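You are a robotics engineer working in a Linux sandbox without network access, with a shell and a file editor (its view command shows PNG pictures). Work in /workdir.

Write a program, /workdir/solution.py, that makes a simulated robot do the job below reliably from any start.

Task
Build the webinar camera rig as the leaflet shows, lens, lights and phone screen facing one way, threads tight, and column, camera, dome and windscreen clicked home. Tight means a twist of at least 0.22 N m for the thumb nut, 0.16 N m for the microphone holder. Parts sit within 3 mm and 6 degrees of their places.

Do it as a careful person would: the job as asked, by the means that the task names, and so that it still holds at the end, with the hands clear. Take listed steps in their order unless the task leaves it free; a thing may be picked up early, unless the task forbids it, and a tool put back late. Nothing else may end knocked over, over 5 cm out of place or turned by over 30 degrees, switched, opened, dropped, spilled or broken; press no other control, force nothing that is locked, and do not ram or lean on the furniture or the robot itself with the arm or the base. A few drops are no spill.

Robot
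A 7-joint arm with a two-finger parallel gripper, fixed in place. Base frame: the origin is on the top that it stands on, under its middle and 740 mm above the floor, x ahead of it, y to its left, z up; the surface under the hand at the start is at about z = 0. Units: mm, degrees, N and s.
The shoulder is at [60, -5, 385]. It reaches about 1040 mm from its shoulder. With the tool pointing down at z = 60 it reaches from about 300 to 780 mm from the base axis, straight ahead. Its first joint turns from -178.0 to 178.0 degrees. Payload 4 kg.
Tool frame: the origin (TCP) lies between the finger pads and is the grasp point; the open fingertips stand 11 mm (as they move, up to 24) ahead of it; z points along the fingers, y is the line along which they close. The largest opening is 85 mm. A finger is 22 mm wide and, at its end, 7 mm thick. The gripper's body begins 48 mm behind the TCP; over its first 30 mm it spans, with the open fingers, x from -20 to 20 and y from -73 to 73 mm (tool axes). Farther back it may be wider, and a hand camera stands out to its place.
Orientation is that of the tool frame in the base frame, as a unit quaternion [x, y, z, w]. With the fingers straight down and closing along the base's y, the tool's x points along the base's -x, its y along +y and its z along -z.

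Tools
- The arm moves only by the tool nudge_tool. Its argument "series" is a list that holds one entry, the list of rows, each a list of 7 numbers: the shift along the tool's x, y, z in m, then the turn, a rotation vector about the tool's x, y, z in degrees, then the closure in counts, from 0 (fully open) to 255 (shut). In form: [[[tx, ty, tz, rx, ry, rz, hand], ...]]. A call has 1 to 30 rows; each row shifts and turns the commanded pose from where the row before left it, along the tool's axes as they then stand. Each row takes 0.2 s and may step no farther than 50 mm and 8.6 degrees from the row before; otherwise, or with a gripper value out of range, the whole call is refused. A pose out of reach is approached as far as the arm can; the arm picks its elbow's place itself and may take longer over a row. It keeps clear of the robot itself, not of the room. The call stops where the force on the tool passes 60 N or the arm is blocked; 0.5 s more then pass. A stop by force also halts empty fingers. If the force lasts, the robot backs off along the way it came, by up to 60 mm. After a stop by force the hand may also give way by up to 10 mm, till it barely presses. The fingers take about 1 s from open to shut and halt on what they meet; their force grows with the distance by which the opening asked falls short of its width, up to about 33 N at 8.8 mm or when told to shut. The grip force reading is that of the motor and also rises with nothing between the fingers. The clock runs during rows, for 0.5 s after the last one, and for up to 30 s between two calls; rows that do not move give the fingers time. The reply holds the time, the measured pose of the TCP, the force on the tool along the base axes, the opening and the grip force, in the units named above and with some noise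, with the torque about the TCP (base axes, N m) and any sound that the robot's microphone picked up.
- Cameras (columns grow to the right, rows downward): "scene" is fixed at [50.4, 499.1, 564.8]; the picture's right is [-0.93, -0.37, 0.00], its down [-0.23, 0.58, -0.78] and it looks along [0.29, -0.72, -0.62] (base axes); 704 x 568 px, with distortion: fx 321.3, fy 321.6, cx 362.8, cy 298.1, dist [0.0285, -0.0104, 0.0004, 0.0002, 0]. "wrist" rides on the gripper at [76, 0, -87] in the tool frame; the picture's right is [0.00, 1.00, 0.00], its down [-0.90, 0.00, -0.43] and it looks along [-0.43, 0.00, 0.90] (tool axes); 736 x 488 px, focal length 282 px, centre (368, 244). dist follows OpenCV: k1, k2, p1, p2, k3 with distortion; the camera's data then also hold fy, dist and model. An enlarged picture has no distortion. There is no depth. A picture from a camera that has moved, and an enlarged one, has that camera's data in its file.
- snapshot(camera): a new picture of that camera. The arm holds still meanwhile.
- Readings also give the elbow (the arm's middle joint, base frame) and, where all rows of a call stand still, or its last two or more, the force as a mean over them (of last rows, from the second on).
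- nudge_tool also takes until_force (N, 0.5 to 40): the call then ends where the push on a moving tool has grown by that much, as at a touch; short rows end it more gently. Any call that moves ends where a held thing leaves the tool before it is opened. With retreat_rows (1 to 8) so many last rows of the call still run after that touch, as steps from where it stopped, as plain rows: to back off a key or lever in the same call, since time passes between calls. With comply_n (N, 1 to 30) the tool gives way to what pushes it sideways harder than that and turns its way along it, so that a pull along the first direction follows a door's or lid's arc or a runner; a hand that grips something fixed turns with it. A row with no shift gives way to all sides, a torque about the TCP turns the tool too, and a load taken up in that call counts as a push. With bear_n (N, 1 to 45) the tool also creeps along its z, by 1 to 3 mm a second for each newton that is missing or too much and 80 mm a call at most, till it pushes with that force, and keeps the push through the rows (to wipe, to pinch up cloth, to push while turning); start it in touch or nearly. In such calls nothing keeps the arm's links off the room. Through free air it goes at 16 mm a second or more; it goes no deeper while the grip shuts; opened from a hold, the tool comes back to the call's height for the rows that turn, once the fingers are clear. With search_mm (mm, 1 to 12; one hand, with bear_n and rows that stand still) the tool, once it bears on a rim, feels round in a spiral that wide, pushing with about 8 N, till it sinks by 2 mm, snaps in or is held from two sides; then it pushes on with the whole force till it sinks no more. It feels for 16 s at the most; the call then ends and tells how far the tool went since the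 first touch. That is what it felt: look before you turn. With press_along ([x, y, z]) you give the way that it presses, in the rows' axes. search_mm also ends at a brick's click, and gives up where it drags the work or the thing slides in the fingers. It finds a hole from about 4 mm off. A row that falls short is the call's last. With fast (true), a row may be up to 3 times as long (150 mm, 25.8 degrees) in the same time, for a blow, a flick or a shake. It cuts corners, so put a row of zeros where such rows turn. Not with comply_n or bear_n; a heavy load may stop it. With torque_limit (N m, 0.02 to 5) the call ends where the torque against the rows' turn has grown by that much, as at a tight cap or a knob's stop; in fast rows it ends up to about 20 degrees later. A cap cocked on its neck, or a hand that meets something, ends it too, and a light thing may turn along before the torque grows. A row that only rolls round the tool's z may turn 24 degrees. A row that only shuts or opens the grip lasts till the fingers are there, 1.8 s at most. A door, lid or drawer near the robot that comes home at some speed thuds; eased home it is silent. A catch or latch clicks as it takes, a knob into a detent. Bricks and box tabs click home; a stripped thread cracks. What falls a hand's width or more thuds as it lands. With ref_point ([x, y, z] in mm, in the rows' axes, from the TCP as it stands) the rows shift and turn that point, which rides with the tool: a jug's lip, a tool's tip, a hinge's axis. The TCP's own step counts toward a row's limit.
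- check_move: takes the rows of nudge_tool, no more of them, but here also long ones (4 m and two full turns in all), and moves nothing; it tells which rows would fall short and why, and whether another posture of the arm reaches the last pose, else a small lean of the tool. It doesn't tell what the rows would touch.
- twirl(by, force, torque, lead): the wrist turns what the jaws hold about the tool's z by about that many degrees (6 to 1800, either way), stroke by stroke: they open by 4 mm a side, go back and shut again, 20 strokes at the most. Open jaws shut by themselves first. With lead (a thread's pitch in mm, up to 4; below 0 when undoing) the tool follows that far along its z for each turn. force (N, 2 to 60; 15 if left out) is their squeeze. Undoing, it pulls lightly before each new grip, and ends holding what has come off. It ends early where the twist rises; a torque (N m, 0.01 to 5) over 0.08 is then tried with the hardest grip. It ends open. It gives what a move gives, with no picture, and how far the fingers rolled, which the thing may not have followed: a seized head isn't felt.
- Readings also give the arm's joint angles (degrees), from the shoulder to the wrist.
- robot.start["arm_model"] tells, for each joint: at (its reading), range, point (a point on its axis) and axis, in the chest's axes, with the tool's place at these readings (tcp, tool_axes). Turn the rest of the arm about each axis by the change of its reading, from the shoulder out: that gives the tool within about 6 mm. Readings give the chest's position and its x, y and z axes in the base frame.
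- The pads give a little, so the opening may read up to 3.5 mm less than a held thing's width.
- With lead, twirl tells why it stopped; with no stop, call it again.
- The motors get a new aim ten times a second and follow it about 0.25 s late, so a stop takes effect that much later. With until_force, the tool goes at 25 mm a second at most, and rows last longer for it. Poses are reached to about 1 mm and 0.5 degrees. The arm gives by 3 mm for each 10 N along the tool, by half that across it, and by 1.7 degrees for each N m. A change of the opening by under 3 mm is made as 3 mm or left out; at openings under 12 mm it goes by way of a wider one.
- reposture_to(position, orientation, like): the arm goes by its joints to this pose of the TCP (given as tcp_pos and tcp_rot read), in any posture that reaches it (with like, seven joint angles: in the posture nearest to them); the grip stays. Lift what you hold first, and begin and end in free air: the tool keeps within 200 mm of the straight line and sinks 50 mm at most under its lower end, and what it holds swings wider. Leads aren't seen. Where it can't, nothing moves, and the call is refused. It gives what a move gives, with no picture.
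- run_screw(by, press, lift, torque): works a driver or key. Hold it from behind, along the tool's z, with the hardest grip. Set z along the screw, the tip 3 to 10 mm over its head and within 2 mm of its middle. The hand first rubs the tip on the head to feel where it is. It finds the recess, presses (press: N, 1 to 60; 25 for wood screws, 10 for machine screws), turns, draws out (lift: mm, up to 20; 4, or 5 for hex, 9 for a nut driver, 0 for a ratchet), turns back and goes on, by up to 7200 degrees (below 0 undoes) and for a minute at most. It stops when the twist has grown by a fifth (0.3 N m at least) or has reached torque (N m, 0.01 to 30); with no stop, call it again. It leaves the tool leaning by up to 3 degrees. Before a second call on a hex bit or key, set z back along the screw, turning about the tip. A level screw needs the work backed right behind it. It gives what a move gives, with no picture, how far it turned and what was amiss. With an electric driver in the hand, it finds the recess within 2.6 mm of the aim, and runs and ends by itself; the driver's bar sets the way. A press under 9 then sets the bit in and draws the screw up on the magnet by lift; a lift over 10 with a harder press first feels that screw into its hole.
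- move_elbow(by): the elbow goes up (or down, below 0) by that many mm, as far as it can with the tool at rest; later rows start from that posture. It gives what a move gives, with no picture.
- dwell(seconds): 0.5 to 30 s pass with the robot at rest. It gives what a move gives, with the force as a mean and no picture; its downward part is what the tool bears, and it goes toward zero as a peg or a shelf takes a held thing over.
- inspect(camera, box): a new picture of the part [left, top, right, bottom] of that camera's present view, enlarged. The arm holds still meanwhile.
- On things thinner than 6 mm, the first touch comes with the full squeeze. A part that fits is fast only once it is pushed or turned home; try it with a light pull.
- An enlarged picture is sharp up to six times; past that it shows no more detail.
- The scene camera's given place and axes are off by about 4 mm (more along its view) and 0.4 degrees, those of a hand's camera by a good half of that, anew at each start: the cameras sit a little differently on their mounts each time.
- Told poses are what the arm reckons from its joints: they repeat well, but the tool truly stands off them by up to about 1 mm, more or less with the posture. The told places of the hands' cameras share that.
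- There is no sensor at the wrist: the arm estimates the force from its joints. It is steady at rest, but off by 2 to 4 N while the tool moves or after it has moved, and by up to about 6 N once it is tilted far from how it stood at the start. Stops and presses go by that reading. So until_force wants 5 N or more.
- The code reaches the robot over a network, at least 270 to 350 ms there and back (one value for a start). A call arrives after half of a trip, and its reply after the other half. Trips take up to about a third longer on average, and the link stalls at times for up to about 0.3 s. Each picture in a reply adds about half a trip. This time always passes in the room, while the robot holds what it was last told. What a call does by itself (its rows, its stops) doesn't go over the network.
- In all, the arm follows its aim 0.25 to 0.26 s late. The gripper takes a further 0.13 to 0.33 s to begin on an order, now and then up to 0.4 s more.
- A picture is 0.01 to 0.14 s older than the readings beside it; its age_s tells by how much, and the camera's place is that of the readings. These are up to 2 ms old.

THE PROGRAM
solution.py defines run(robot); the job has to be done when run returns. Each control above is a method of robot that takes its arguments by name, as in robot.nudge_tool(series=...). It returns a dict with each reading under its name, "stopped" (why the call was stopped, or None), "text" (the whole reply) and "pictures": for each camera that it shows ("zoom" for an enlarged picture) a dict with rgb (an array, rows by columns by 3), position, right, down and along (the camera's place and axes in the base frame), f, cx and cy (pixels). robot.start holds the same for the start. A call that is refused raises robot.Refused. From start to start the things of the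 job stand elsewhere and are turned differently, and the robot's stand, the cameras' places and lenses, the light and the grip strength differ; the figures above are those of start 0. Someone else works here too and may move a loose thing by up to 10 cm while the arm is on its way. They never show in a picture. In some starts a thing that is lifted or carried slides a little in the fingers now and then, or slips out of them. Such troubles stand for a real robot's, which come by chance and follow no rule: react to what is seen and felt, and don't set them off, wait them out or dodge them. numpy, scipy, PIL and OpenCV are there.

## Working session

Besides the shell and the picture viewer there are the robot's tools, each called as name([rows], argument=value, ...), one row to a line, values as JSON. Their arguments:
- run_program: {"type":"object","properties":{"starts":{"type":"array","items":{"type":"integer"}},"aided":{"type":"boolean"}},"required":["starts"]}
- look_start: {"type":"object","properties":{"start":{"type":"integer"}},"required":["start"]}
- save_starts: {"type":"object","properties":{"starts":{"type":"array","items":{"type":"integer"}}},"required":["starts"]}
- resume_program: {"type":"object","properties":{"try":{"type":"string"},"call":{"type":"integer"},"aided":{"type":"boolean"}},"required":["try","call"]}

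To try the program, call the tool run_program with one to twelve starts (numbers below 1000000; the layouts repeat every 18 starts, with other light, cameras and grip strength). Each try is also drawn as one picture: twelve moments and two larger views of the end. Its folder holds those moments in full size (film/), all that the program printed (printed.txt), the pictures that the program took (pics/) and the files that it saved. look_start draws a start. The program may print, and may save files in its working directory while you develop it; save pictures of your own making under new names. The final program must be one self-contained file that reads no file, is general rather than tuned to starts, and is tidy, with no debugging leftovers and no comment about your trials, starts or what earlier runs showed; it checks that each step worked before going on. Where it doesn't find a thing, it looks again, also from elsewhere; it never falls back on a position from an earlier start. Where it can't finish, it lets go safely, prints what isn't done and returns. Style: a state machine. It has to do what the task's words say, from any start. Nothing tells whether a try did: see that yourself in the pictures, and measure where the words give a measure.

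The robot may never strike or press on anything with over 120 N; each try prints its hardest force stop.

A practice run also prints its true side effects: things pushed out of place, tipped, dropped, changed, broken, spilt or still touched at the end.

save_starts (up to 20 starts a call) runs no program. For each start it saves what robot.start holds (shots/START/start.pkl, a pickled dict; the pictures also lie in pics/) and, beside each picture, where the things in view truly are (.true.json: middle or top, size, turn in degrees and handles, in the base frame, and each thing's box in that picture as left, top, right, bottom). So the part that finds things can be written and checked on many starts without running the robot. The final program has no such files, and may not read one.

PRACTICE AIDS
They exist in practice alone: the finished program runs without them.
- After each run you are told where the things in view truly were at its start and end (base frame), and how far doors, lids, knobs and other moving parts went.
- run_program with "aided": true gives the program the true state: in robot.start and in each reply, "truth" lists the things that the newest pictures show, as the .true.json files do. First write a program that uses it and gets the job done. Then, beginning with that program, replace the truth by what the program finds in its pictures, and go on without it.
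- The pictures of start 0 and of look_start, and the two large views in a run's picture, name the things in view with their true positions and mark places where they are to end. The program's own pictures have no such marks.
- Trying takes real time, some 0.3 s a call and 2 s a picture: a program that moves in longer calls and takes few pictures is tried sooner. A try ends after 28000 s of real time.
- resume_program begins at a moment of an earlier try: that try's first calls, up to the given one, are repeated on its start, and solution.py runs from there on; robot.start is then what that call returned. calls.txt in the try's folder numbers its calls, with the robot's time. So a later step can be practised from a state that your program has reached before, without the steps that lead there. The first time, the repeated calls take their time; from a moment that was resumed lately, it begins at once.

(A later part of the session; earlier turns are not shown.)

```bash
cd /workdir && cat src/c_parts.py src/d_hand.py
```

```text
# ------------------------------------------------------------------- parts
# Each part's frame: origin under its middle as built in, z up, the front towards -y.

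FORWARD = turn(X, 90)
SHAPES = {
    "base": Shape(
        Box(260, 160, (2, 16), "slate"), Box(38, 38, (16, 36), "black").at(0, 45),
        Lathe([(4, 16), (4, 25.8), (3, 27)], "metal").at(-85, -40),
        Box(20.8, 20.8, (16, 36)).at(0, 45), Box(80, 26, (8, 16)).at(80, -40), gap=3, skin_gap=7),
    "holder": Shape(rod(16.7, 0, 40, "teal"), rod(11.7, 16, 40), rod(4.3, 0, 12)),
    "column": Shape(
        Box(20, 20, (0, 120), "metal"), Box(35.6, 35.6, (120, 124), "metal"), Box(14, 14, (124, 132), "metal"),
        Lathe([(4, 132), (4, 154), (3.2, 155)], "metal")),
    "crossbar": Shape(
        Box(270, 30, (0, 10), "blue"), Box(40, (-75, -15), (0, 10), "blue"),
        Box(22, 22, (10, 18), "black").at(-115), Box(22, 22, (10, 18), "black").at(115),
        Box(14.8, 14.8, (0, 10)), Box(12.6, 12.6, (0, 10)).at(0, -58),
        Box(11, 11, (0, 18)).at(-115), Box(11, 11, (0, 18)).at(115), gap=2.5, skin_gap=5),
    "washer": Shape(rod(14, 0, 5, "white"), rod(4.5, 0, 5), skin_gap=3),
    "nut": Shape(rod(16.7, 4, 18, "orange"), rod(9, 0, 4, "orange"), rod(4.3, 0, 18)),
    "camera": Shape(
        Box(58, 34, (9, 47), "black"), Box(12, 12, (0, 9), "metal"), Lathe([(3.6, 47), (3.6, 54), (2.6, 55)], "metal"),
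        rod(15, 17, 25, "metal", shift(z=28) @ FORWARD), rod(14, 25, 32, "metal", shift(z=28) @ FORWARD)),
    "dome": Shape(Lathe([(8.9, 0), (8.9, 18.2), (4.9, 23)], "red"), rod(3.7, 0, 9), gap=1.5, skin_gap=3),
    "light": Shape(
        Box(74, (-2, 12), (17, 73), "black"), Box(74, (-12, -2), (17, 23), "black"),
        Box((-37, -27), (-12, -2), (23, 73), "black"), Box((27, 37), (-12, -2), (23, 73), "black"),
        Box(60, (-2, -1), (24.5, 71.3), "lamp"), Box(10, 10, (0, 17), "metal"), Box(64, (-8, -2), (23, 73))),
    "diffuser": Shape(Box(61.8, 4.2, (0, 66), "cream")),
    "cradle": Shape(Box(78, 24, (0, 34), "green"), Box(67.8, 10.8, (6, 34))),
    "microphone": Shape(rod(11, 0, 61, "metal"), Lathe([(9.5, 61), (9.5, 85.7), (7.5, 88)], "black")),
    "phone": Shape(Box(66, 9, (0, 134), "pink"), Box(62, (-4.5, -3.5), (3, 131), "black"), gap=3, skin_gap=6),
    "windscreen": Shape(Lathe([(18, 0), (18, 26), (16, 35.5), (3, 41)], "yellow"), rod(9.8, 0, 26)),
}


# The board's frame: origin on the desk under its middle, turned like the base on it.
BOARD_HALF, BOARD_TOP, JOB_HALF_WIDTH = np.array([410, 165]), 8.0, 560
BASE_ON_BOARD = shift(0, 45, BOARD_TOP)
MAT = Shape(Box(*2 * BOARD_HALF, (0, BOARD_TOP), "mat"), gap=8, skin_gap=20)
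POCKETS = [((-300, 90), 23.4, 23.4, 20), ((-200, 90), 21.4, 21.4, 22), ((-210, -15), 13.4, 13.4, 10),
           ((210, -30), 11.4, 11.4, 18), ((320, -30), 11.4, 11.4, 18), ((210, -120), 63.4, 5.6, 22),
           ((320, -120), 63.4, 5.6, 22), ((320, 85), 67.6, 10.8, 22)]
RACK = Shape(
    *(Box(w + 12, d + 12, (8, 8 + h), "wood").at(*at) for at, w, d, h in POCKETS),
    *(Box(w, d, (8, 8 + h)).at(*at) for at, w, d, h in POCKETS),
    *(Box(10, 44, (8, 20), "wood").at(x, -82) for x in (-60, 60)), Box(48, 10, (8, 20), "wood").at(0, -122),
    *(rod(3, 8, 11, "wood").at(*at) for at in ((-300, -20), (-330, -115), (-260, -115))),
    rod(3, 8, 21, "wood").at(-190, -115), gap=2.5)
SHAPES["leaflet"] = Shape(Box(420, (0, 2), (0, 297), "paper"), gap=8, skin_gap=12)
LEAFLET_LEAN = turn(X, -27)
# Where on the board the kit keeps its parts.
HOMES = {"crossbar": [shift(0, -82, 20)], "washer": [shift(-190, -115, 16)], "phone": [shift(320, 85, 8)],
         "diffuser": [shift(x, -120, 8) for x in (210, 320)], "light": [shift(x, -30, 9) for x in (210, 320)],
         "camera": [shift(-210, -15, 9)], "column": [shift(-200, 90, 8)], "microphone": [shift(-300, 90, 8)]}


# -------------------------------------------------------------------- hand

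FULL_OPENING = 85.0
EYE = shift(76, 0, -87) @ turn(Y, -25.55) @ turn(Z, 90)


def fingertip(opening):
    """How far the fingertips stand ahead of the TCP; the linkage swings them forward as it shuts."""
    return np.sqrt(57.15 ** 2 - (opening / 2 - 5.5) ** 2) - 33


def finger_boxes(opening):
    half, tip = opening / 2, fingertip(opening)
    boxes = []
    for side in (1, -1):
        for width, inner, outer, back, front in ((22, 0, 7.5, -38, 0), (22, 0, 13.5, -42, -5), (34, -2, 32, -56, -41)):
            boxes.append(Box(width, sorted((side * (half + inner), side * (half + outer))),
                             (tip + back, tip + front), "hand"))
    return boxes + [Box(40, 2 * min(73, half + 52), (tip - 72, tip - 56), "hand"),
                    Box(40, 146, (-100, tip - 72), "hand")]


BODY_BOXES = [Box(78, 84, (-205, -97), "hand"), Box(92, 92, (-330, -205), "hand"),
              Box((-58, -28), 44, (-136, -84), "hand"), Box((30, 102), 30, (-132, -83), "hand"),
              Box((30, 84), 96, (-177, -137), "hand")]
_FINGERS = {}


def fingers(opening):
    key = int(round(opening))
    if key not in _FINGERS:
        _FINGERS[key] = Shape(*finger_boxes(key), gap=30, skin_gap=60)
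    return _FINGERS[key]


class PadLines:
    """The lines of the fully open fingers that stand out in the hand camera's pictures."""

    ENDS = np.array([[(-11, 42.5, -25), (-11, 42.5, 4)], [(-6, 42.5, 10.2), (5, 42.5, 10.2)],
                     [(11, 43, 6.4), (11, 48, 6.4)], [(11, 43.8, -26), (11, 43.8, 4)],
                     [(11, 49, -26), (11, 49, -4)], [(11, 44.5, -27.3), (11, 48.3, -27.3)]])

    def __init__(self):
        ends = np.concatenate([self.ENDS, self.ENDS * (1, -1, 1)]) + (0.7, 0, -0.1)
        self.edge = np.concatenate([np.linspace(a, b, 10) for a, b in ends])
        self.tangent = np.repeat(unit(ends[:, 1] - ends[:, 0]), 10, 0)
```

```bash
cd /workdir && cat src/e_views.py src/f_search.py
```

```text
# ------------------------------------------------------------------- views

class Mount:
    """What the hand camera's told place is off by, in its own axes."""

    def __init__(self):
        self.error = np.zeros(6)
        self.fix = np.eye(4)

    def set(self, error):
        self.error = error
        self.fix = pose(Rotation.from_rotvec(error[3:]).as_matrix(), error[:3])


class View:
    def __init__(self, picture, tool, opening, mount):
        axes = np.column_stack([picture["right"], picture["down"], picture["along"]])
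        self.told = pose(Rotation.from_matrix(axes).as_matrix(), picture["position"])
        self.tool, self.opening, self.mount = tool, opening, mount
        if tool is not None:
            self.tool = pose(self.told[:3, :3] @ EYE[:3, :3].T, tool[:3, 3])
            self.told = self.tool @ EYE
        self.f, self.centre = picture["f"], np.array([picture["cx"], picture["cy"]]) - 0.5
        self.rgb = np.ascontiguousarray(picture["rgb"], np.uint8)
        self.size = np.array(self.rgb.shape[1::-1])
        self.cache = {}

    @property
    def camera(self):
        return self.told @ self.mount.fix

    @property
    def eye(self):
        return self.camera[:3, 3]

    def project(self, points):
        camera = self.camera
        local = (points - camera[:3, 3]) @ camera[:3, :3]
        depth = np.maximum(local[..., 2], 1e-3)
        return local[..., :2] * (self.f / depth)[..., None] + self.centre, depth

    def rays(self, pixels):
        flat = (pixels - self.centre) / self.f
        return np.concatenate([flat, np.ones_like(flat[..., :1])], -1) @ self.camera[:3, :3].T

    def on_plane(self, pixels, height):
        rays = self.rays(pixels)
        return self.eye + rays * ((height - self.eye[2]) / np.minimum(rays[..., 2:], -1e-3))

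    def in_frame(self, pixels, border=3):
        return np.all((pixels > border) & (pixels < self.size - 1 - border), -1)

    def shows(self, points, blockers=(), finger_margin=1.5):
        """Which points lie in the picture, with neither the fingers nor a blocker in front."""
        seen = self.in_frame(self.project(points)[0])
        hand = [] if self.tool is None or self.opening is None else [(fingers(self.opening), self.tool, finger_margin)]
        for shape, T, grow in hand + [(*b, -0.3) for b in blockers]:
            index, back = np.flatnonzero(seen), inverse(T)
            if len(index):
                seen[index] = ~shape.hides(apply(back, points[index]), apply(back, self.eye), grow)
        return seen

    def free(self):
        """A mask of the pixels that the hand doesn't cover."""
        mask = np.ones(self.rgb.shape[:2], np.float32)
        for box in finger_boxes(self.opening) if self.tool is not None else ():
            corners = apply(self.tool, (box.low + box.high) / 2 + ((box.high - box.low) / 2 + 1.5) * CORNERS)
            cv2.fillConvexPoly(mask, cv2.convexHull(np.clip(self.project(corners)[0], -3e4, 3e4).astype(np.int32)), 0)
        return mask

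    def tones(self, level):
        """The picture on a scale that evens out bright and dark edges, halved `level` times."""
        if level not in self.cache:
            if level == 0:
                self.cache[0] = cv2.GaussianBlur(np.log(self.rgb.astype(np.float32) + 30), (0, 0), 0.7)
            else:
                self.cache[level] = cv2.pyrDown(self.tones(level - 1))
        return self.cache[level]


def sample(image, pixels):
    flat = np.ascontiguousarray(pixels.reshape(-1, pixels.shape[-2], 2), np.float32)
    values = cv2.remap(image, flat, None, cv2.INTER_LINEAR, borderMode=cv2.BORDER_REPLICATE)
    return values.reshape(pixels.shape[:-1] + image.shape[2:])


def edges_in_view(shape, T, view, blockers=(), most=400):
    index = shape.edges_seen(apply(inverse(T), view.eye))
    index = index[view.shows(apply(T, shape.edge[index]), blockers)]
    if len(index) > most:
        index = index[np.linspace(0, len(index) - 1, most).astype(int)]
    return index


def measure_edges(shape, T, view, index, reach):
    """Looks across each model edge, up to `reach` mm, for the picture's edge.

    Gives the points, the directions in which they were measured, the gaps in mm and the edges' strength.
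    """
    points = apply(T, shape.edge[index])
    pixels, depth = view.project(points)
    along = view.project(points + 0.5 * shape.tangent[index] @ T[:3, :3].T)[0] - pixels
    per_mm = view.f / depth
    upright = np.linalg.norm(along, axis=1) > 0.08 * per_mm
    along = unit(along)
    across = along[:, ::-1] * (1, -1)
    span = max(reach * np.median(per_mm), 2.0)
    level = int(np.clip(np.log2(span / 5), 0, 3))
    steps = np.arange(-9, 10)
    step = span / 7
    grid = (pixels[:, None, None] + steps[:, None, None] * step * across[:, None, None]
            + np.array([-1.3, 0, 1.3])[:, None] * 2 ** level * along[:, None, None])
    profile = sample(view.tones(level), grid.reshape(len(index), -1, 2) / 2 ** level)
    profile = profile.reshape(len(index), len(steps), 3, 3).mean(2)
    slope = (profile[:, 2:] - profile[:, :-2]) * (2 ** level / (2 * step))
    grey = slope.mean(-1)
    strength = np.sqrt(grey ** 2 + 3 * np.mean((slope - grey[..., None]) ** 2, -1))
    middle = strength[:, 1:-1]
    peak = (middle >= strength[:, :-2]) & (middle > strength[:, 2:])
    merit = peak * middle ** 2 / (middle ** 2 + 0.03 ** 2) * middle ** 0.3 * np.exp(-0.5 * (steps[2:-2] / 4.5) ** 2)
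    best, rows = merit.argmax(1), np.arange(len(index))
    before, top, after = (strength[rows, best + k] for k in range(3))
    offset = steps[2:-2][best] + 0.5 * (before - after) / np.minimum(before - 2 * top + after, -1e-9)
    found = upright & (merit[rows, best] > 0)
    flat = (pixels - view.centre) / view.f
    direction = np.column_stack([across, -np.sum(across * flat, 1)]) @ view.camera[:3, :3].T
    trust = found * top ** 2 / (top ** 2 + 0.02 ** 2)
    return points, direction, np.where(found, offset, 0) * step / per_mm, trust, span / np.median(per_mm)


def edge_equations(shape, T, view, index, reach, pivot):
    """Weighted equations for a small shift and turn (about the pivot) of the shape."""
    points, direction, gap, trust, reach = measure_edges(shape, T, view, index, reach)
    noise = np.hypot(0.12, 0.3 * np.linalg.norm(points - view.eye, axis=1) / view.f)
    weight = trust / (1 + (gap / (0.35 * reach)) ** 2) ** 2 / noise ** 2 * min(1, 40 / len(index))
    return np.hstack([direction, np.cross(points - pivot, direction)]), gap, weight


def nudged(T, pivot, step):
    return moved(turned_about(T, pivot, step[3:]), step[:3])


def leeway(mm, degrees, axes=np.eye(3)):
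    """The weights of a guess that is good to so many mm and degrees along and about the axes."""
    weights = np.zeros((6, 6))
    weights[:3, :3] = axes / np.square(mm) @ axes.T
    weights[3:, 3:] = axes / np.square(np.radians(degrees)) @ axes.T
    return weights


def refine(shape, T, views, reaches=(4, 2.5, 1.5, 1, 0.7), prior=None, guess=None, blockers=(), pivot=None, most=400):
    """Fits the shape's edges to the pictures, held to the guess by the prior's weights."""
    prior = leeway(15, 25) if prior is None else prior
    guess = T if guess is None else guess
    pivot = shape.middle if pivot is None else pivot
    for reach in reaches:
        seen = [(view, edges_in_view(shape, T, view, blockers, most)) for view in views]
        for _ in range(2):
            centre = apply(T, pivot)
            drift = np.r_[centre - apply(guess, pivot), Rotation.from_matrix(T[:3, :3] @ guess[:3, :3].T).as_rotvec()]
            A, b = prior.copy(), -prior @ drift
            for view, index in seen:
                if len(index) > 5:
                    J, gap, weight = edge_equations(shape, T, view, index, reach, centre)
                    A += J.T * weight @ J
                    b += J.T @ (weight * gap)
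            T = nudged(T, centre, np.linalg.solve(A, b))
    return T


def calibrate(views, board, fixed, reaches=(5, 4, 3, 2, 1.5, 1, 1, 0.7)):
    """Fits the camera's mount and the board's pose to the fingers and to the things that are fixed to the board."""
    mount, pads, priors = views[0].mount, PadLines(), (leeway([1.5, 1.5, 3], 0.25), leeway([50, 50, 0.7], [0.08, 0.08, 9]))
    for reach in np.repeat(reaches, 2):
        centre = board[:3, 3]
        A = np.block([[priors[0], np.zeros((6, 6))], [np.zeros((6, 6)), priors[1]]])
        lean = Rotation.from_matrix(board[:3, :3]).apply(Z)
        b = -A @ np.r_[mount.error, 0, 0, centre[2], -lean[1], lean[0], 0]
        for view in views:
            shown = np.flatnonzero(view.in_frame(view.project(apply(view.tool, pads.edge))[0]))
            seen = [(shape, board @ T, edges_in_view(shape, board @ T, view), 1) for shape, T in fixed]
            for shape, T, index, on_board in [*seen, (pads, view.tool, shown, 0)]:
                if len(index) > 20:
                    J, gap, weight = edge_equations(shape, T, view, index, reach if on_board else 0.7, centre)
                    turning = J[:, 3:] + np.cross(centre - view.eye, J[:, :3])
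                    J = np.hstack([-J[:, :3] @ view.camera[:3, :3], -turning @ view.camera[:3, :3], on_board * J])
                    A += J.T * weight @ J
                    b += J.T @ (weight * gap)
        step = np.linalg.solve(A, b)
        mount.set(mount.error + step[:6])
        board = nudged(board, centre, step[6:])
    return board


# ------------------------------------------------- what pictures say of poses

# Hue, its tolerance and the least saturation, all against the grey of the mat.
HUES = {"red": (-8, 24, 0.45), "orange": (-54, 15, 0.6), "yellow": (-82, 14, 0.55), "green": (-141, 20, 0.3),
        "teal": (177, 20, 0.3), "blue": (123, 25, 0.25), "pink": (10, 40, 0.12), "wood": (-55, 22, 0.24)}


def ramp(values, low, high):
    return np.clip((values - low) / (high - low), 0, 1)


def paint_evidence(tones, paint):
    """From -1 to 1, how much each pixel speaks for the paint."""
    light, red, blue = tones.mean(-1), tones[..., 0] - tones[..., 1], tones[..., 2] - tones[..., 1]
    chroma = np.hypot(red, blue)
    grey = ramp(chroma, 0.3, 0.16)
    if paint in HUES:
        hue, tolerance, least = HUES[paint]
        off = np.abs((np.degrees(np.arctan2(blue, red)) - hue + 180) % 360 - 180)
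        return 2 * ramp(off, 1.3 * tolerance, 0.7 * tolerance) * ramp(chroma, 0.8 * least, 1.2 * least) - 1
    if paint == "black":
        return 1.7 * ramp(chroma, 0.45, 0.25) * ramp(2 * np.minimum(blue, 0.12) - light, 0.1, 0.55) - 0.9
    if paint == "metal":
        return grey * (0.6 + 0.8 * ramp(np.abs(light), 0.12, 0.5)) - 0.7
    if paint == "white":
        return 2 * grey * ramp(light, 0.2, 0.5) - 1
    if paint == "paper":
        return 1.6 * grey * ramp(light, 0.05, 0.35) - 0.6
    if paint == "lamp":
        return 2 * ramp(tones[..., 1], 0.05, 0.45) * ramp(red, 0.45, 0.3) - 1
    if paint == "cream":
        return 1.6 * ramp(red, 0.2, 0.1) * ramp(light - blue, 0.1, 0.35) * ramp(chroma, 0.5, 0.35) - 0.8
    return 0.8 * grey - 0.5


class Evidence:
    """A view's maps of paints and of edge directions, at any blur."""

    def __init__(self, view, grey, distance):
        self.view, self.maps = view, {}
        self.level = int(np.clip(np.log2(view.f / distance / 1.4), 0, 2))
        self.per_mm = view.f / distance / 2 ** self.level
        self.free = self.halved(view.free, self.level)
        self.tones = np.log(self.halved(view.rgb.astype(np.float32), self.level) + 4) - grey.astype(np.float32)

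    @staticmethod
    def halved(image, times):
        for _ in range(times):
            image = cv2.pyrDown(image)
        return image

    def edges(self):
        """Thin edges as vectors of twice their angle, so that texture cancels out when blurred."""
        tones = self.view.tones(self.level)
        dx, dy = (cv2.Sobel(tones, -1, *order, scale=1 / 8) for order in ((1, 0), (0, 1)))
        dx, dy = (2 * d - d.mean(-1, keepdims=True) for d in (dx, dy))
        field = np.dstack([np.mean(dx * dx - dy * dy, -1), np.mean(2 * dx * dy, -1)])
        power = np.linalg.norm(field, axis=-1) + 1e-9
        half = np.arctan2(field[..., 1], field[..., 0]) / 2
        grid = np.dstack(np.meshgrid(*map(np.arange, power.shape[::-1])))
        step = np.dstack([np.cos(half), np.sin(half)])
        crest = (power >= sample(power, grid + step)) & (power > sample(power, grid - step))
        return -field * (crest * self.free / (power + 0.028 ** 2))[..., None]

    def blurred(self, what, mm):
        """The map of the edges or of some paints, one under the other, and its pixels per pixel of the view."""
        if (what, 0) not in self.maps:
            self.maps[what, 0] = [self.edges()] if what == "edges" else [
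                paint_evidence(self.tones, paint) * self.free for paint in what]
        if (what, mm) not in self.maps:
            sigma = max(mm * self.per_mm, 0.8)
            times = int(max(np.log2(sigma), 0))
            maps = [cv2.GaussianBlur(self.halved(m, times), (0, 0), 0.85 * sigma / 2 ** times) for m in self.maps[what, 0]]
            gain = 2.5 * sigma if what == "edges" else 1
            maps = [cv2.copyMakeBorder(m * np.float32(gain), 1, 1, 1, 1, cv2.BORDER_CONSTANT) for m in maps]
            self.maps[what, mm] = np.vstack(maps), maps[0].shape[1::-1], 0.5 ** (self.level + times)
        return self.maps[what, mm]

    def read(self, what, mm, flat, layer=0):
        """The map's values at points given on the camera's unit plane."""
        image, size, scale = self.blurred(what, mm)
        x, y = (np.clip(flat[k] * np.float32(self.view.f * scale) + np.float32(self.view.centre[k] * scale + 1),
                        0, size[k] - 1) for k in (0, 1))
        return cv2.remap(image, x, y + layer * size[1], cv2.INTER_LINEAR)

    def score(self, shape, poses, mm, stride=1):
        """How well the shape at each pose explains the picture's edges and paints."""
        edge, tangent, skin, paint, length, area = shape.looks
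        seen = inverse(self.view.camera) @ poses
        sight = np.argmax((inverse(seen)[:, :3, 3] - shape.middle) @ SIGHTS.T, 1)
        rot, pos = seen[:, :3, :3].astype(np.float32), seen[:, :3, 3:].astype(np.float32)

        def turned(points):
            return np.moveaxis(rot @ np.swapaxes(points[sight, ::stride], 1, 2), 1, 0)

        def flattened(points):
            p = turned(points) + np.moveaxis(pos, 1, 0)
            return p[:2] / np.maximum(p[2], 1)

        paints = self.read(tuple(shape.paints), 0.6 * mm, flattened(skin), paint[sight, ::stride])
        edges = self.along_edges(flattened(edge), turned(tangent), mm)
        return (edges.mean(1) - 0.1) * length[sight] + 0.5 * paints.mean(1) * area[sight]

    def along_edges(self, flat, way, mm):
        """How well points that run some way (in the camera's axes) lie on the picture's edges."""
        dx, dy = way[:2] - flat * way[2]
        field = self.read("edges", mm, flat)
        along = (field[..., 0] * (dx * dx - dy * dy) + field[..., 1] * 2 * dx * dy) / (dx * dx + dy * dy + 1e-6)
        return np.clip(along, -0.3, 1)


def rough_mount(views):
    """The shift of the camera on its mount that puts the open fingers where the pictures show them."""
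    pads = PadLines()
    shifts = np.array(list(itertools.product(np.arange(-6, 6.1, 0.6), np.arange(-6, 6.1, 0.6), range(-10, 11))))
    points = np.moveaxis(apply(inverse(EYE), pads.edge) - shifts[:, None], 2, 0).astype(np.float32)
    way = (pads.tangent @ EYE[:3, :3]).T[:, None]
    merit = 0
    for view in views:
        evidence = Evidence(view, np.zeros(3), 200)
        evidence.free = 1
        merit = merit + evidence.along_edges(points[:2] / points[2], way, 0.8).mean(1)
    return np.r_[shifts[merit.argmax()], 0, 0, 0]


def scores(shape, poses, evidence, mm, stride=1):
    batches = np.array_split(poses, len(poses) // 3000 + 1)
    return np.concatenate([np.mean([e.score(shape, batch, mm, stride) for e in evidence], 0) for batch in batches])


def distinct(shape, poses, merits, count, apart):
    """The best poses of which no two are alike."""
    order = np.argsort(-merits)[:400 * count]
    marks = apply(poses[order], np.array([shape.middle, shape.middle + Z * shape.radius, shape.middle + Y * shape.radius]))
    marks = marks[:, :2] if shape.round else marks
    left, chosen = np.ones(len(order), bool), []
    while left.any() and len(chosen) < count:
        k = left.argmax()
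        chosen.append(order[k])
        left &= np.linalg.norm(marks - marks[k], axis=2).max(1) > apart
    return poses[chosen]


def evolve(shape, poses, rate, schedule, freedom=np.eye(6), brood=40):
    """Improves each pose by random steps; the schedule lists blur and step, in mm. `rate` takes poses and blur."""
    random = np.random.default_rng(0)
    rows = np.arange(len(poses))
    for blur, step in schedule:
        steps = random.normal(size=(len(poses), brood, 6)) * (random.random((len(poses), brood, 6)) < 0.55)
        steps *= step * random.uniform(0.3, 1.2, (len(poses), brood, 1))
        steps[:, 0] = 0
        steps = (steps @ freedom).reshape(-1, 6)
        parents = np.repeat(poses, brood, 0)
        young = moved(turned_about(parents, apply(parents, shape.middle[None])[:, 0], steps[:, 3:] * 1.4 / shape.radius),
                      steps[:, :3])
        merits = rate(young, blur).reshape(-1, brood)
        poses = young.reshape(-1, brood, 4, 4)[rows, merits.argmax(1)]
    return poses, merits.max(1)


def standings(ups, step, round_shape):
    """Orientations with each of the shape's directions `ups` pointing up, turned all round in steps."""
    found = []
    for up in ups:
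        yaws = np.arange(0, 360, 360 if round_shape and abs(up[2]) > 0.99 else step)
        found.append(turn(Z, yaws) @ pose(Rotation.from_rotvec(swing(up, Z)).as_matrix()))
    return np.concatenate(found)
```

```bash
cd /workdir && cat src/g_arm.py src/h_room.py src/i_motion.py
```

```text
# -------------------------------------------------------------- kinematics

def about_z(a):
    c, s, o = np.cos(a), np.sin(a), np.zeros_like(a)
    return np.stack([c, -s, o, s, c, o, o, o, o + 1], -1).reshape(a.shape + (3, 3))


def about_y(a):
    c, s, o = np.cos(a), np.sin(a), np.zeros_like(a)
    return np.stack([c, o, s, o, o + 1, o, -s, o, c], -1).reshape(a.shape + (3, 3))


def wrapped(a):
    return (a + 180) % 360 - 180


class Kinematics:
    """The arm as a shoulder, an elbow and a wrist; joint angles in degrees."""

    SWIVELS = np.array([0, -15, 15, -30, 30, -50, 50])

    def __init__(self, start):
        model = start["arm_model"]
        self.limits = np.array(model["range"], float)
        self.points = np.array(model["point"], float) + start["chest position"]
        self.axes = unit(np.array(model["axis"], float))
        self.tool = pose(Rotation.from_matrix(np.transpose(model["tool_axes"])).as_matrix(),
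                         np.add(model["tcp"], start["chest position"]))
        self.tool, self.points, self.axes = self.forward(-np.array(model["at"]))
        self.shoulder = np.r_[self.points[0, :2], self.points[1, 2]]
        heights = np.r_[self.points[[1, 3, 5], 2], self.tool[2, 3]]
        self.upper, self.fore, self.hand = np.diff(heights)

    def forward(self, q):
        """The tool's pose, and a point on each joint's axis with that axis."""
        turns = Rotation.from_rotvec(self.axes * np.asarray(q)[:, None], degrees=True).as_matrix()
        rot, pos, points, axes = np.eye(3), np.zeros(3), [], []
        for point, axis, step in zip(self.points, self.axes, turns):
            points.append(rot @ point + pos)
            axes.append(rot @ axis)
            pos = pos + rot @ (point - step @ point)
            rot = rot @ step
        return pose(rot, pos) @ self.tool, np.array(points), np.array(axes)

    def postures(self, tools):
        """For each tool pose, joint angles at several elbow places and both wrist bends, with their costs."""
        wrist = tools[:, :3, 3] - self.hand * tools[:, :3, 2] - self.shoulder
        span = np.linalg.norm(wrist, axis=1)[:, None, None]
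        line = unit(wrist)[:, None]
        foot = (self.upper ** 2 - self.fore ** 2 + span ** 2) / (2 * span)
        up = unit(Z - line[..., 2:] * line)
        swivel = np.radians(self.SWIVELS)[:, None]
        elbow = foot * line + np.sqrt(np.maximum(self.upper ** 2 - foot ** 2, 0)) * (
            np.cos(swivel) * up + np.sin(swivel) * np.cross(line, up))
        q1, q2 = np.arctan2(elbow[..., 1], elbow[..., 0]), np.radians(angle(elbow, Z))
        rot = about_z(q1) @ about_y(q2)
        fore = np.einsum("nmji,nmj->nmi", rot, unit(wrist[:, None] - elbow))
        q3, q4 = -np.arctan2(fore[..., 1], fore[..., 0]), np.radians(angle(fore, Z))
        rest = np.swapaxes(rot @ about_z(-q3) @ about_y(q4), -1, -2) @ (tools[:, None, :3, :3] @ self.tool[:3, :3].T)
        q = np.degrees(np.stack([q1, q2, q3, q4, -np.arctan2(rest[..., 1, 2], rest[..., 0, 2]),
                                 np.radians(angle(rest[..., 2], Z)), -np.arctan2(rest[..., 2, 1], -rest[..., 2, 0])], -1))
        q = np.concatenate([q, wrapped(q * [1, 1, 1, 1, 1, -1, 1] + [0, 0, 0, 0, 180, 0, 180])], 1)
        cost = self.strain(q) + np.tile(np.square(self.SWIVELS / 50), 2)
        return q, np.where(span[:, 0] < self.upper + self.fore - 3, cost, np.inf)

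    def strain(self, q):
        """How awkward a posture is: near a stop, stretched out, or with the wrist straight or bent back."""
        room = np.minimum(q - self.limits[:, 0], self.limits[:, 1] - q)
        cost = np.sum(np.square(np.maximum(1 - room / [20, 15, 20, 30, 25, 14, 25], 0)), -1) * 3
        cost += 3 * np.square(np.maximum(1 - np.abs(q[..., 5]) / 25, 0)) + 1.5 * (q[..., 5] < 0)
        return np.where(room.min(-1) > 2, cost, np.inf)

    def follow(self, q, tools):
        """The joint angles that the arm goes through along a path, moving least; None if it can't."""
        path = []
        for goal in tools:
            for _ in range(8):
                now, points, axes = self.forward(q)
                error = np.r_[(goal[:3, 3] - now[:3, 3]) / 300,
                              Rotation.from_matrix(goal[:3, :3] @ now[:3, :3].T).as_rotvec()]
                if np.abs(error).max() < 0.002:
                    break
                J = np.hstack([np.cross(axes, now[:3, 3] - points) / 300, axes]).T
                q = q + np.clip(np.degrees(J.T @ np.linalg.solve(J @ J.T + 1e-4 * np.eye(6), error)), -20, 20)
            else:
                return None
            if not np.isfinite(self.strain(q)):
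                return None
            path.append(q)


# -------------------------------------------------------------- clearances

STAND = Shape(Box((-95, 125), (-135, 220), (0, 112), "robot"), rod(36, 112, 900, "robot").at(-55, 170),
              rod(50, 112, 330, "robot").at(60, 0), gap=14, skin_gap=14)


def hand_boxes(narrow, wide):
    """The room that the hand takes at all openings in a range, as middles and half sizes."""
    low = np.array([[box.low for box in finger_boxes(o) + BODY_BOXES] for o in (narrow, wide)]).min(0)
    high = np.array([[box.high for box in finger_boxes(o) + BODY_BOXES] for o in (narrow, wide)]).max(0)
    return (low + high) / 2, (high - low) / 2


def box_gaps(points, boxes):
    middles, halves = boxes
    return np.max(np.abs(points[:, None] - middles) - halves, -1)


class Room:
    """What stands in the arm's way: the desk, the board and clouds of points on all else."""

    def __init__(self, board, things):
        self.to_board = inverse(board)
        clouds = [apply(T, shape.cloud) for shape, T in things]
        self.fixed = np.vstack(clouds) if clouds else np.zeros((0, 3))
        self.cloud = np.vstack([self.fixed, STAND.cloud])
        self.tall = self.fixed[self.fixed[:, 2] > 70][::3]

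    def ground(self, points, border=0.0):
        local = apply(self.to_board, points)
        return BOARD_TOP * np.all(np.abs(local[..., :2]) < BOARD_HALF + border, -1)

    def room_gap(self, points):
        """How far points stay above the ground and within the space that belongs to the job."""
        sideways = JOB_HALF_WIDTH - np.abs(apply(self.to_board, points)[..., 0])
        return np.minimum(points[..., 2] - self.ground(points, 6), sideways).min(-1)

    def near(self, points, margin):
        low, high = points.min(0) - margin, points.max(0) + margin
        cloud = self.cloud[self.cloud[:, 2] > low[2]]
        return cloud[np.all((cloud > low) & (cloud < high), 1)]

    def hand_gaps(self, tools, boxes):
        """The hand's height over the ground, for many tool poses at once."""
        return self.room_gap(apply(tools, (boxes[0][:, None] + boxes[1][:, None] * CORNERS).reshape(-1, 3)))

    def hand_gap(self, tool, boxes, enough=20):
        corners = apply(tool, (boxes[0][:, None] + boxes[1][:, None] * CORNERS).reshape(-1, 3))
        local = apply(inverse(tool), self.near(corners, enough))
        local = local[(local[:, 2] < 25 + enough) & ((np.abs(local[:, 0]) < 20 + enough) | (local[:, 2] < enough - 83))]
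        return min(box_gaps(local, boxes).min(initial=enough), enough)

    def thing_gap(self, shape, T, enough=20):
        corners = apply(T, shape.middle + (shape.high - shape.middle) * CORNERS)
        local = apply(inverse(T), self.near(corners, enough))
        local = local[np.all((local > shape.low - enough) & (local < shape.high + enough), 1)]
        return min(shape.distance(local).min(initial=enough), enough)

    def arm_gap(self, joints):
        """How far the upper arm and the forearm stay from things; joints as Kinematics.forward gives them."""
        gap = self.room_gap(joints[[3, 5]]) - 55
        for a, b in ((joints[1], joints[3]), (joints[3], joints[5])):
            share = np.clip((self.tall - a) @ (b - a) / ((b - a) @ (b - a)), 0, 1)
            gap = min(gap, np.linalg.norm(self.tall - a - share[:, None] * (b - a), axis=1).min(initial=999) - 55)
        return gap


# ------------------------------------------------------------------ motion

class Trouble(Exception):
    """A step didn't go as it should."""


def densify(waypoints, mm=25.0, degrees=7.0):
    path = []
    for A, B in zip(waypoints, waypoints[1:]):
        count = int(max(np.linalg.norm(B[:3, 3] - A[:3, 3]) / mm, turn_between(A, B) / degrees)) + 1
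        path.extend(blend(A, B, np.arange(1, count + 1) / count))


def closure_for(opening):
    return int(np.clip(round(255 * (1 - opening / FULL_OPENING)), 0, 255))


class Arm:
    """The robot's controls, in poses of the base frame."""

    def __init__(self, robot):
        self.robot, self.kin, self.mount = robot, Kinematics(robot.start), Mount()
        self.closure, self.load = 0, None
        self.note(robot.start)

    def note(self, reply):
        self.reply = reply
        self.tool = pose(Rotation.from_quat(reply["tcp_rot"]).as_matrix(), reply["tcp_pos"])
        self.q = np.array(reply["joint angles"], float)
        self.opening, self.force = reply["opening"], np.array(reply["ft_force"], float)
        return reply

    def call(self, control, **arguments):
        try:
            return self.note(getattr(self.robot, control)(**arguments))
        except self.robot.Refused as refusal:
            raise Trouble(f"{control} was refused: {refusal}") from None

    def glide(self, path, **options):
        """Moves through the poses, one row each; ends early at a stop."""
        rows, before = [], self.tool
        for T in path:
            step = inverse(before) @ T
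            rows.append([*(step[:3, 3] / 1000).tolist(),
                         *Rotation.from_matrix(step[:3, :3]).as_rotvec(degrees=True).tolist(), self.closure])
            before = T
        for first in range(0, len(rows), 30):
            if self.call("nudge_tool", series=[rows[first:first + 30]], **options)["stopped"]:
                break
        return self.reply

    def straight(self, *goals, mm=25.0, **options):
        return self.glide(densify([self.tool, *goals], mm), **options)

    def settle(self, goal, mm=0.3, degrees=0.35, tries=3):
        for _ in range(tries):
            if np.linalg.norm(goal[:3, 3] - self.tool[:3, 3]) < mm and turn_between(goal, self.tool) < degrees:
                break
            self.straight(goal)

    def grip(self, opening):
        self.closure = closure_for(opening)
        return self.glide([self.tool])

    def gaps(self, room, tools, postures):
        boxes = hand_boxes(self.opening, self.opening)
        gaps = room.hand_gaps(tools, boxes)
        for k, (tool, q) in enumerate(zip(tools, postures)):
            gaps[k] = min(gaps[k], room.hand_gap(tool, boxes), room.arm_gap(self.kin.forward(q)[1]))
            if self.load:
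                shape, T = self.load[0], tool @ self.load[1]
                gaps[k] = min(gaps[k], room.thing_gap(shape, T), room.room_gap(apply(T, shape.cloud[::3])))
        return gaps

    def is_clear(self, room, tools, postures):
        """Away from its two ends a path has to keep well off everything."""
        gaps = self.gaps(room, tools, postures)
        steps = np.linalg.norm(np.diff(tools[:, :2, 3], axis=0), axis=1) + 2 * turn_between(tools[1:], tools[:-1])
        way = np.r_[0, np.cumsum(steps)]
        needed = np.minimum(min(gaps[0], 3) - 1 + 0.12 * way, min(gaps[-1], 3) - 1 + 0.12 * (way[-1] - way))
        return bool(np.all(gaps >= np.minimum(needed, 15)))

    def raised(self, tool, height):
        """The pose, lifted to a height and drawn in as far as the arm's reach asks."""
        T = moved(tool, max(0, height - tool[2, 3]) * Z)
        wrist = T[:3, 3] - self.kin.hand * T[:3, 2] - self.kin.shoulder
        reach = max(self.kin.upper + self.kin.fore - 15, np.linalg.norm(wrist - T[:3, 3] + tool[:3, 3]))
        excess = np.linalg.norm(wrist[:2]) - np.sqrt(max(reach ** 2 - wrist[2] ** 2, 1))
        return moved(T, -max(excess, 0) * unit(wrist * (1, 1, 0)))

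    def crossing(self, start, end, q_end):
        """A straight way between two poses on which the tool turns as it would going by the joints."""
        count = int(max(np.abs(q_end - self.q).max() / 7, np.linalg.norm(end[:3, 3] - start[:3, 3]) / 40)) + 1
        shares = np.linspace(0, 1, count + 1)
        path = np.array([self.kin.forward(self.q + s * (q_end - self.q))[0] for s in shares])
        path[:, :3, :3] = blend(np.eye(4), end @ inverse(path[-1]), shares)[:, :3, :3] @ path[:, :3, :3]
        path[:, :3, 3] = start[:3, 3] + shares[:, None] * (end[:3, 3] - start[:3, 3])
        return list(path[1:])

    def ends(self, goal, then):
        """Postures at the goal from which the path `then` can be followed, the handiest first."""
        postures, costs = (a[0] for a in self.kin.postures(goal[None]))
        costs = costs + np.abs(postures - self.q).max(1) / 150
        found = []
        for k in np.argsort(costs)[:np.isfinite(costs).sum()]:
            path = self.kin.follow(postures[k], [goal, *then])
            if path is not None:
                found.append(path[0])
            if len(found) == 3:
                break
        return found

    def travel(self, goal, room, then=()):
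        """Goes to a pose by the lowest clear way, in a posture that also serves the path `then`."""
        ends = self.ends(goal, then)
        lowest = min(self.tool[2, 3], goal[2, 3])
        heights = [lowest] + [h for h in range(70, 480, 40) if h > lowest + 15]
        for by_joints, q_end in itertools.product((False, True), ends):
            for height in heights:
                start, end = self.raised(self.tool, height), self.raised(goal, height)
                going = self.travel_by_joints if by_joints else self.travel_by_rows
                if going(start, end, goal, q_end, room, then):
                    if self.reply["stopped"] or np.linalg.norm(goal[:3, 3] - self.tool[:3, 3]) > 6:
                        raise Trouble(f"the arm fell short on its way ({self.reply['stopped']})")
                    return
        raise Trouble("no clear way")

    def travel_by_rows(self, start, end, goal, q_end, room, then):
        waypoints = [self.tool, start, *self.crossing(start, end, q_end), goal]
        path = np.array([self.tool, *densify(waypoints)])
        postures = self.kin.follow(self.q, [*path, *then])
        if postures is None or np.abs(postures[:, 2]).max() > max(abs(self.q[2]), abs(q_end[2])) + 35:
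            return False
        bend = np.abs(postures[:, 5])
        if bend.min() < min(10, bend[0] - 1, bend[-1] - 1) or not self.is_clear(room, path, postures):
            return False
        rows = thinned(path, *((35, 7) if self.load else (48, 8.4)))
        if len(rows):
            self.glide(rows)
        return True

    def travel_by_joints(self, start, end, goal, q_end, room, then):
        up, down = np.array([self.tool, *densify([self.tool, start])]), densify([end, goal])
        rising, falling = self.kin.follow(self.q, up), self.kin.follow(q_end, [*down[::-1], end])
        if rising is None or falling is None:
            return False
        count = int(np.abs(falling[-1] - rising[-1]).max() / 4) + 2
        between = np.linspace(rising[-1], falling[-1], count)
        tools = np.array([self.kin.forward(q)[0] for q in between])
        if tools[:, 2, 3].min() < min(start[2, 3], end[2, 3]) - 40 or not self.is_clear(
                room, np.concatenate([up, tools, down]), np.concatenate([rising, between, falling[-2::-1]])):
            return False
        if start[2, 3] > self.tool[2, 3] + 1:
            self.straight(start, mm=35)
        try:
            self.call("reposture_to", position=end[:3, 3].tolist(), like=falling[-1].tolist(),
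                      orientation=Rotation.from_matrix(end[:3, :3]).as_quat().tolist())
        except Trouble:
            return False
        if not self.reply["stopped"] and end[2, 3] > goal[2, 3] + 1:
            self.straight(goal, mm=35)
        return True

    def view_from(self, tool):
        """A view without a picture, to tell what the hand camera would see."""
        eye = tool @ EYE
        blank = dict(self.robot.start["pictures"]["wrist"], position=eye[:3, 3], right=eye[:3, 0], down=eye[:3, 1],
                     along=eye[:3, 2])
        return View(blank, tool, self.opening, self.mount)

    def photograph(self, points, tiles=1):
        """An enlarged picture of the points, joined from up to so many tiles."""
        whole = self.view_from(self.tool)
        pixels = np.clip(whole.project(points)[0], 0, whole.size)
        low, high = pixels.min(0), pixels.max(0)
        grids = [np.array(g) for g in itertools.product((1, 2, 3), repeat=2) if g[0] * g[1] <= tiles]
        zooms = [min(6.0, *(whole.size * (0.92 * g + 0.08) / np.maximum(high - low, 1))) for g in grids]
        best = int(np.argmax([zoom - 0.05 * g.prod() for zoom, g in zip(zooms, grids)]))
        grid, size = grids[best], np.minimum(np.ceil(whole.size / zooms[best]), whole.size)
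        extent = np.minimum(size * (0.92 * grid + 0.08), whole.size)
        corner = np.clip((low + high - extent) / 2, 0, whole.size - extent)
        pictures = []
        for cell in itertools.product(*map(range, grid)):
            at = np.floor(corner + (extent - size) * cell / np.maximum(grid - 1, 1))
            reply = self.robot.inspect(camera="wrist", box=[int(v) for v in (*at, *(at + size))])
            pictures.append(reply["pictures"]["zoom"])
        return View(joined(pictures), self.tool, self.opening, self.mount)


def thinned(path, mm, degrees):
    """The path after its first pose, in rows that are as long as is allowed."""
    steps = np.maximum(np.linalg.norm(np.diff(path[:, :3, 3], axis=0), axis=1) / mm,
                       turn_between(path[1:], path[:-1]) / degrees)
    way = np.r_[0, np.cumsum(steps + 1e-6)]
    rows = []
    for mark in np.linspace(0, way[-1], int(way[-1]) + 2)[1:]:
        k = min(np.searchsorted(way, mark), len(way) - 1)
        rows.append(blend(path[k - 1], path[k], [(mark - way[k - 1]) / (way[k] - way[k - 1])])[0])
    return rows


def joined(pictures):
    """One picture from overlapping tiles, their exposures evened out."""
    if len(pictures) == 1:
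        return pictures[0]
    centres = np.array([(p["cx"], p["cy"]) for p in pictures])
    height, width = pictures[0]["rgb"].shape[:2]
    size = tuple(int(v) for v in np.ptp(centres, axis=0) + (width, height))
    feather = np.minimum.outer(*(np.minimum(np.arange(n), np.arange(n)[::-1]) + 0.01 for n in (height, width)))
    total, weights = np.zeros((size[1], size[0], 3), np.float32), np.zeros(size[::-1], np.float32)
    for picture, centre in zip(pictures, centres):
        place = np.column_stack([np.eye(2), centres.max(0) - centre])
        tile = cv2.warpAffine(picture["rgb"].astype(np.float32), place, size, borderMode=cv2.BORDER_REPLICATE)
        weight = cv2.warpAffine(feather.astype(np.float32), place, size)
        both = (weight > 1) & (weights > 1)
        if both.any():
            tile *= np.median((total[both] / weights[both, None] + 1) / (tile[both] + 1), axis=0)
        total += tile * weight[..., None]
        weights += weight
    rgb = np.clip(total / np.maximum(weights, 1e-6)[..., None], 0, 255)
    return dict(pictures[0], rgb=rgb, cx=centres[:, 0].max(), cy=centres[:, 1].max())


def choose_vantage(arm, room, target, distance, earlier=(), steepest=50):
    """A tool pose from which the hand camera sees the target, and from another side than before."""
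    rays = sphere_points(260)
    rays = rays[angle(rays, -Z) < steepest]
    aim = unit(np.array([0, -0.3, 1]))
    eyes = np.array([turned_about(pose(None, target), target, swing(aim, ray)) for ray in rays])
    eyes = (eyes[:, None] @ turn(aim, np.arange(0, 360, 20)) @ pose(None, -distance * aim)).reshape(-1, 4, 4)
    tools = eyes @ inverse(EYE)
    postures, costs = arm.kin.postures(tools)
    costs = costs + np.abs(postures - arm.q).max(2) / 90 + turn_between(tools, arm.tool)[:, None] / 120
    sight = unit(eyes[:, :3, 3] - target)
    cost = costs.min(1) + np.square(angle(sight, Z) / (45 if earlier else 22)) + np.square(angle(tools[:, :3, 2], -Z) / 70)
    for eye in earlier:
        cost += 8 * np.square(np.maximum(1 - angle(sight, eye - target) / 48, 0))
    for k in np.argsort(cost)[:min(np.isfinite(cost).sum(), 150)]:
        line = target + np.linspace(0.4, 1, 12)[:, None] * (eyes[k, :3, 3] - target)
        if np.linalg.norm(room.near(line, 25)[::4, None] - line, axis=2).min(initial=99) < 20:
            continue
        if arm.gaps(room, tools[k:k + 1], postures[k, [costs[k].argmin()]])[0] >= 18:
            yield tools[k]
```

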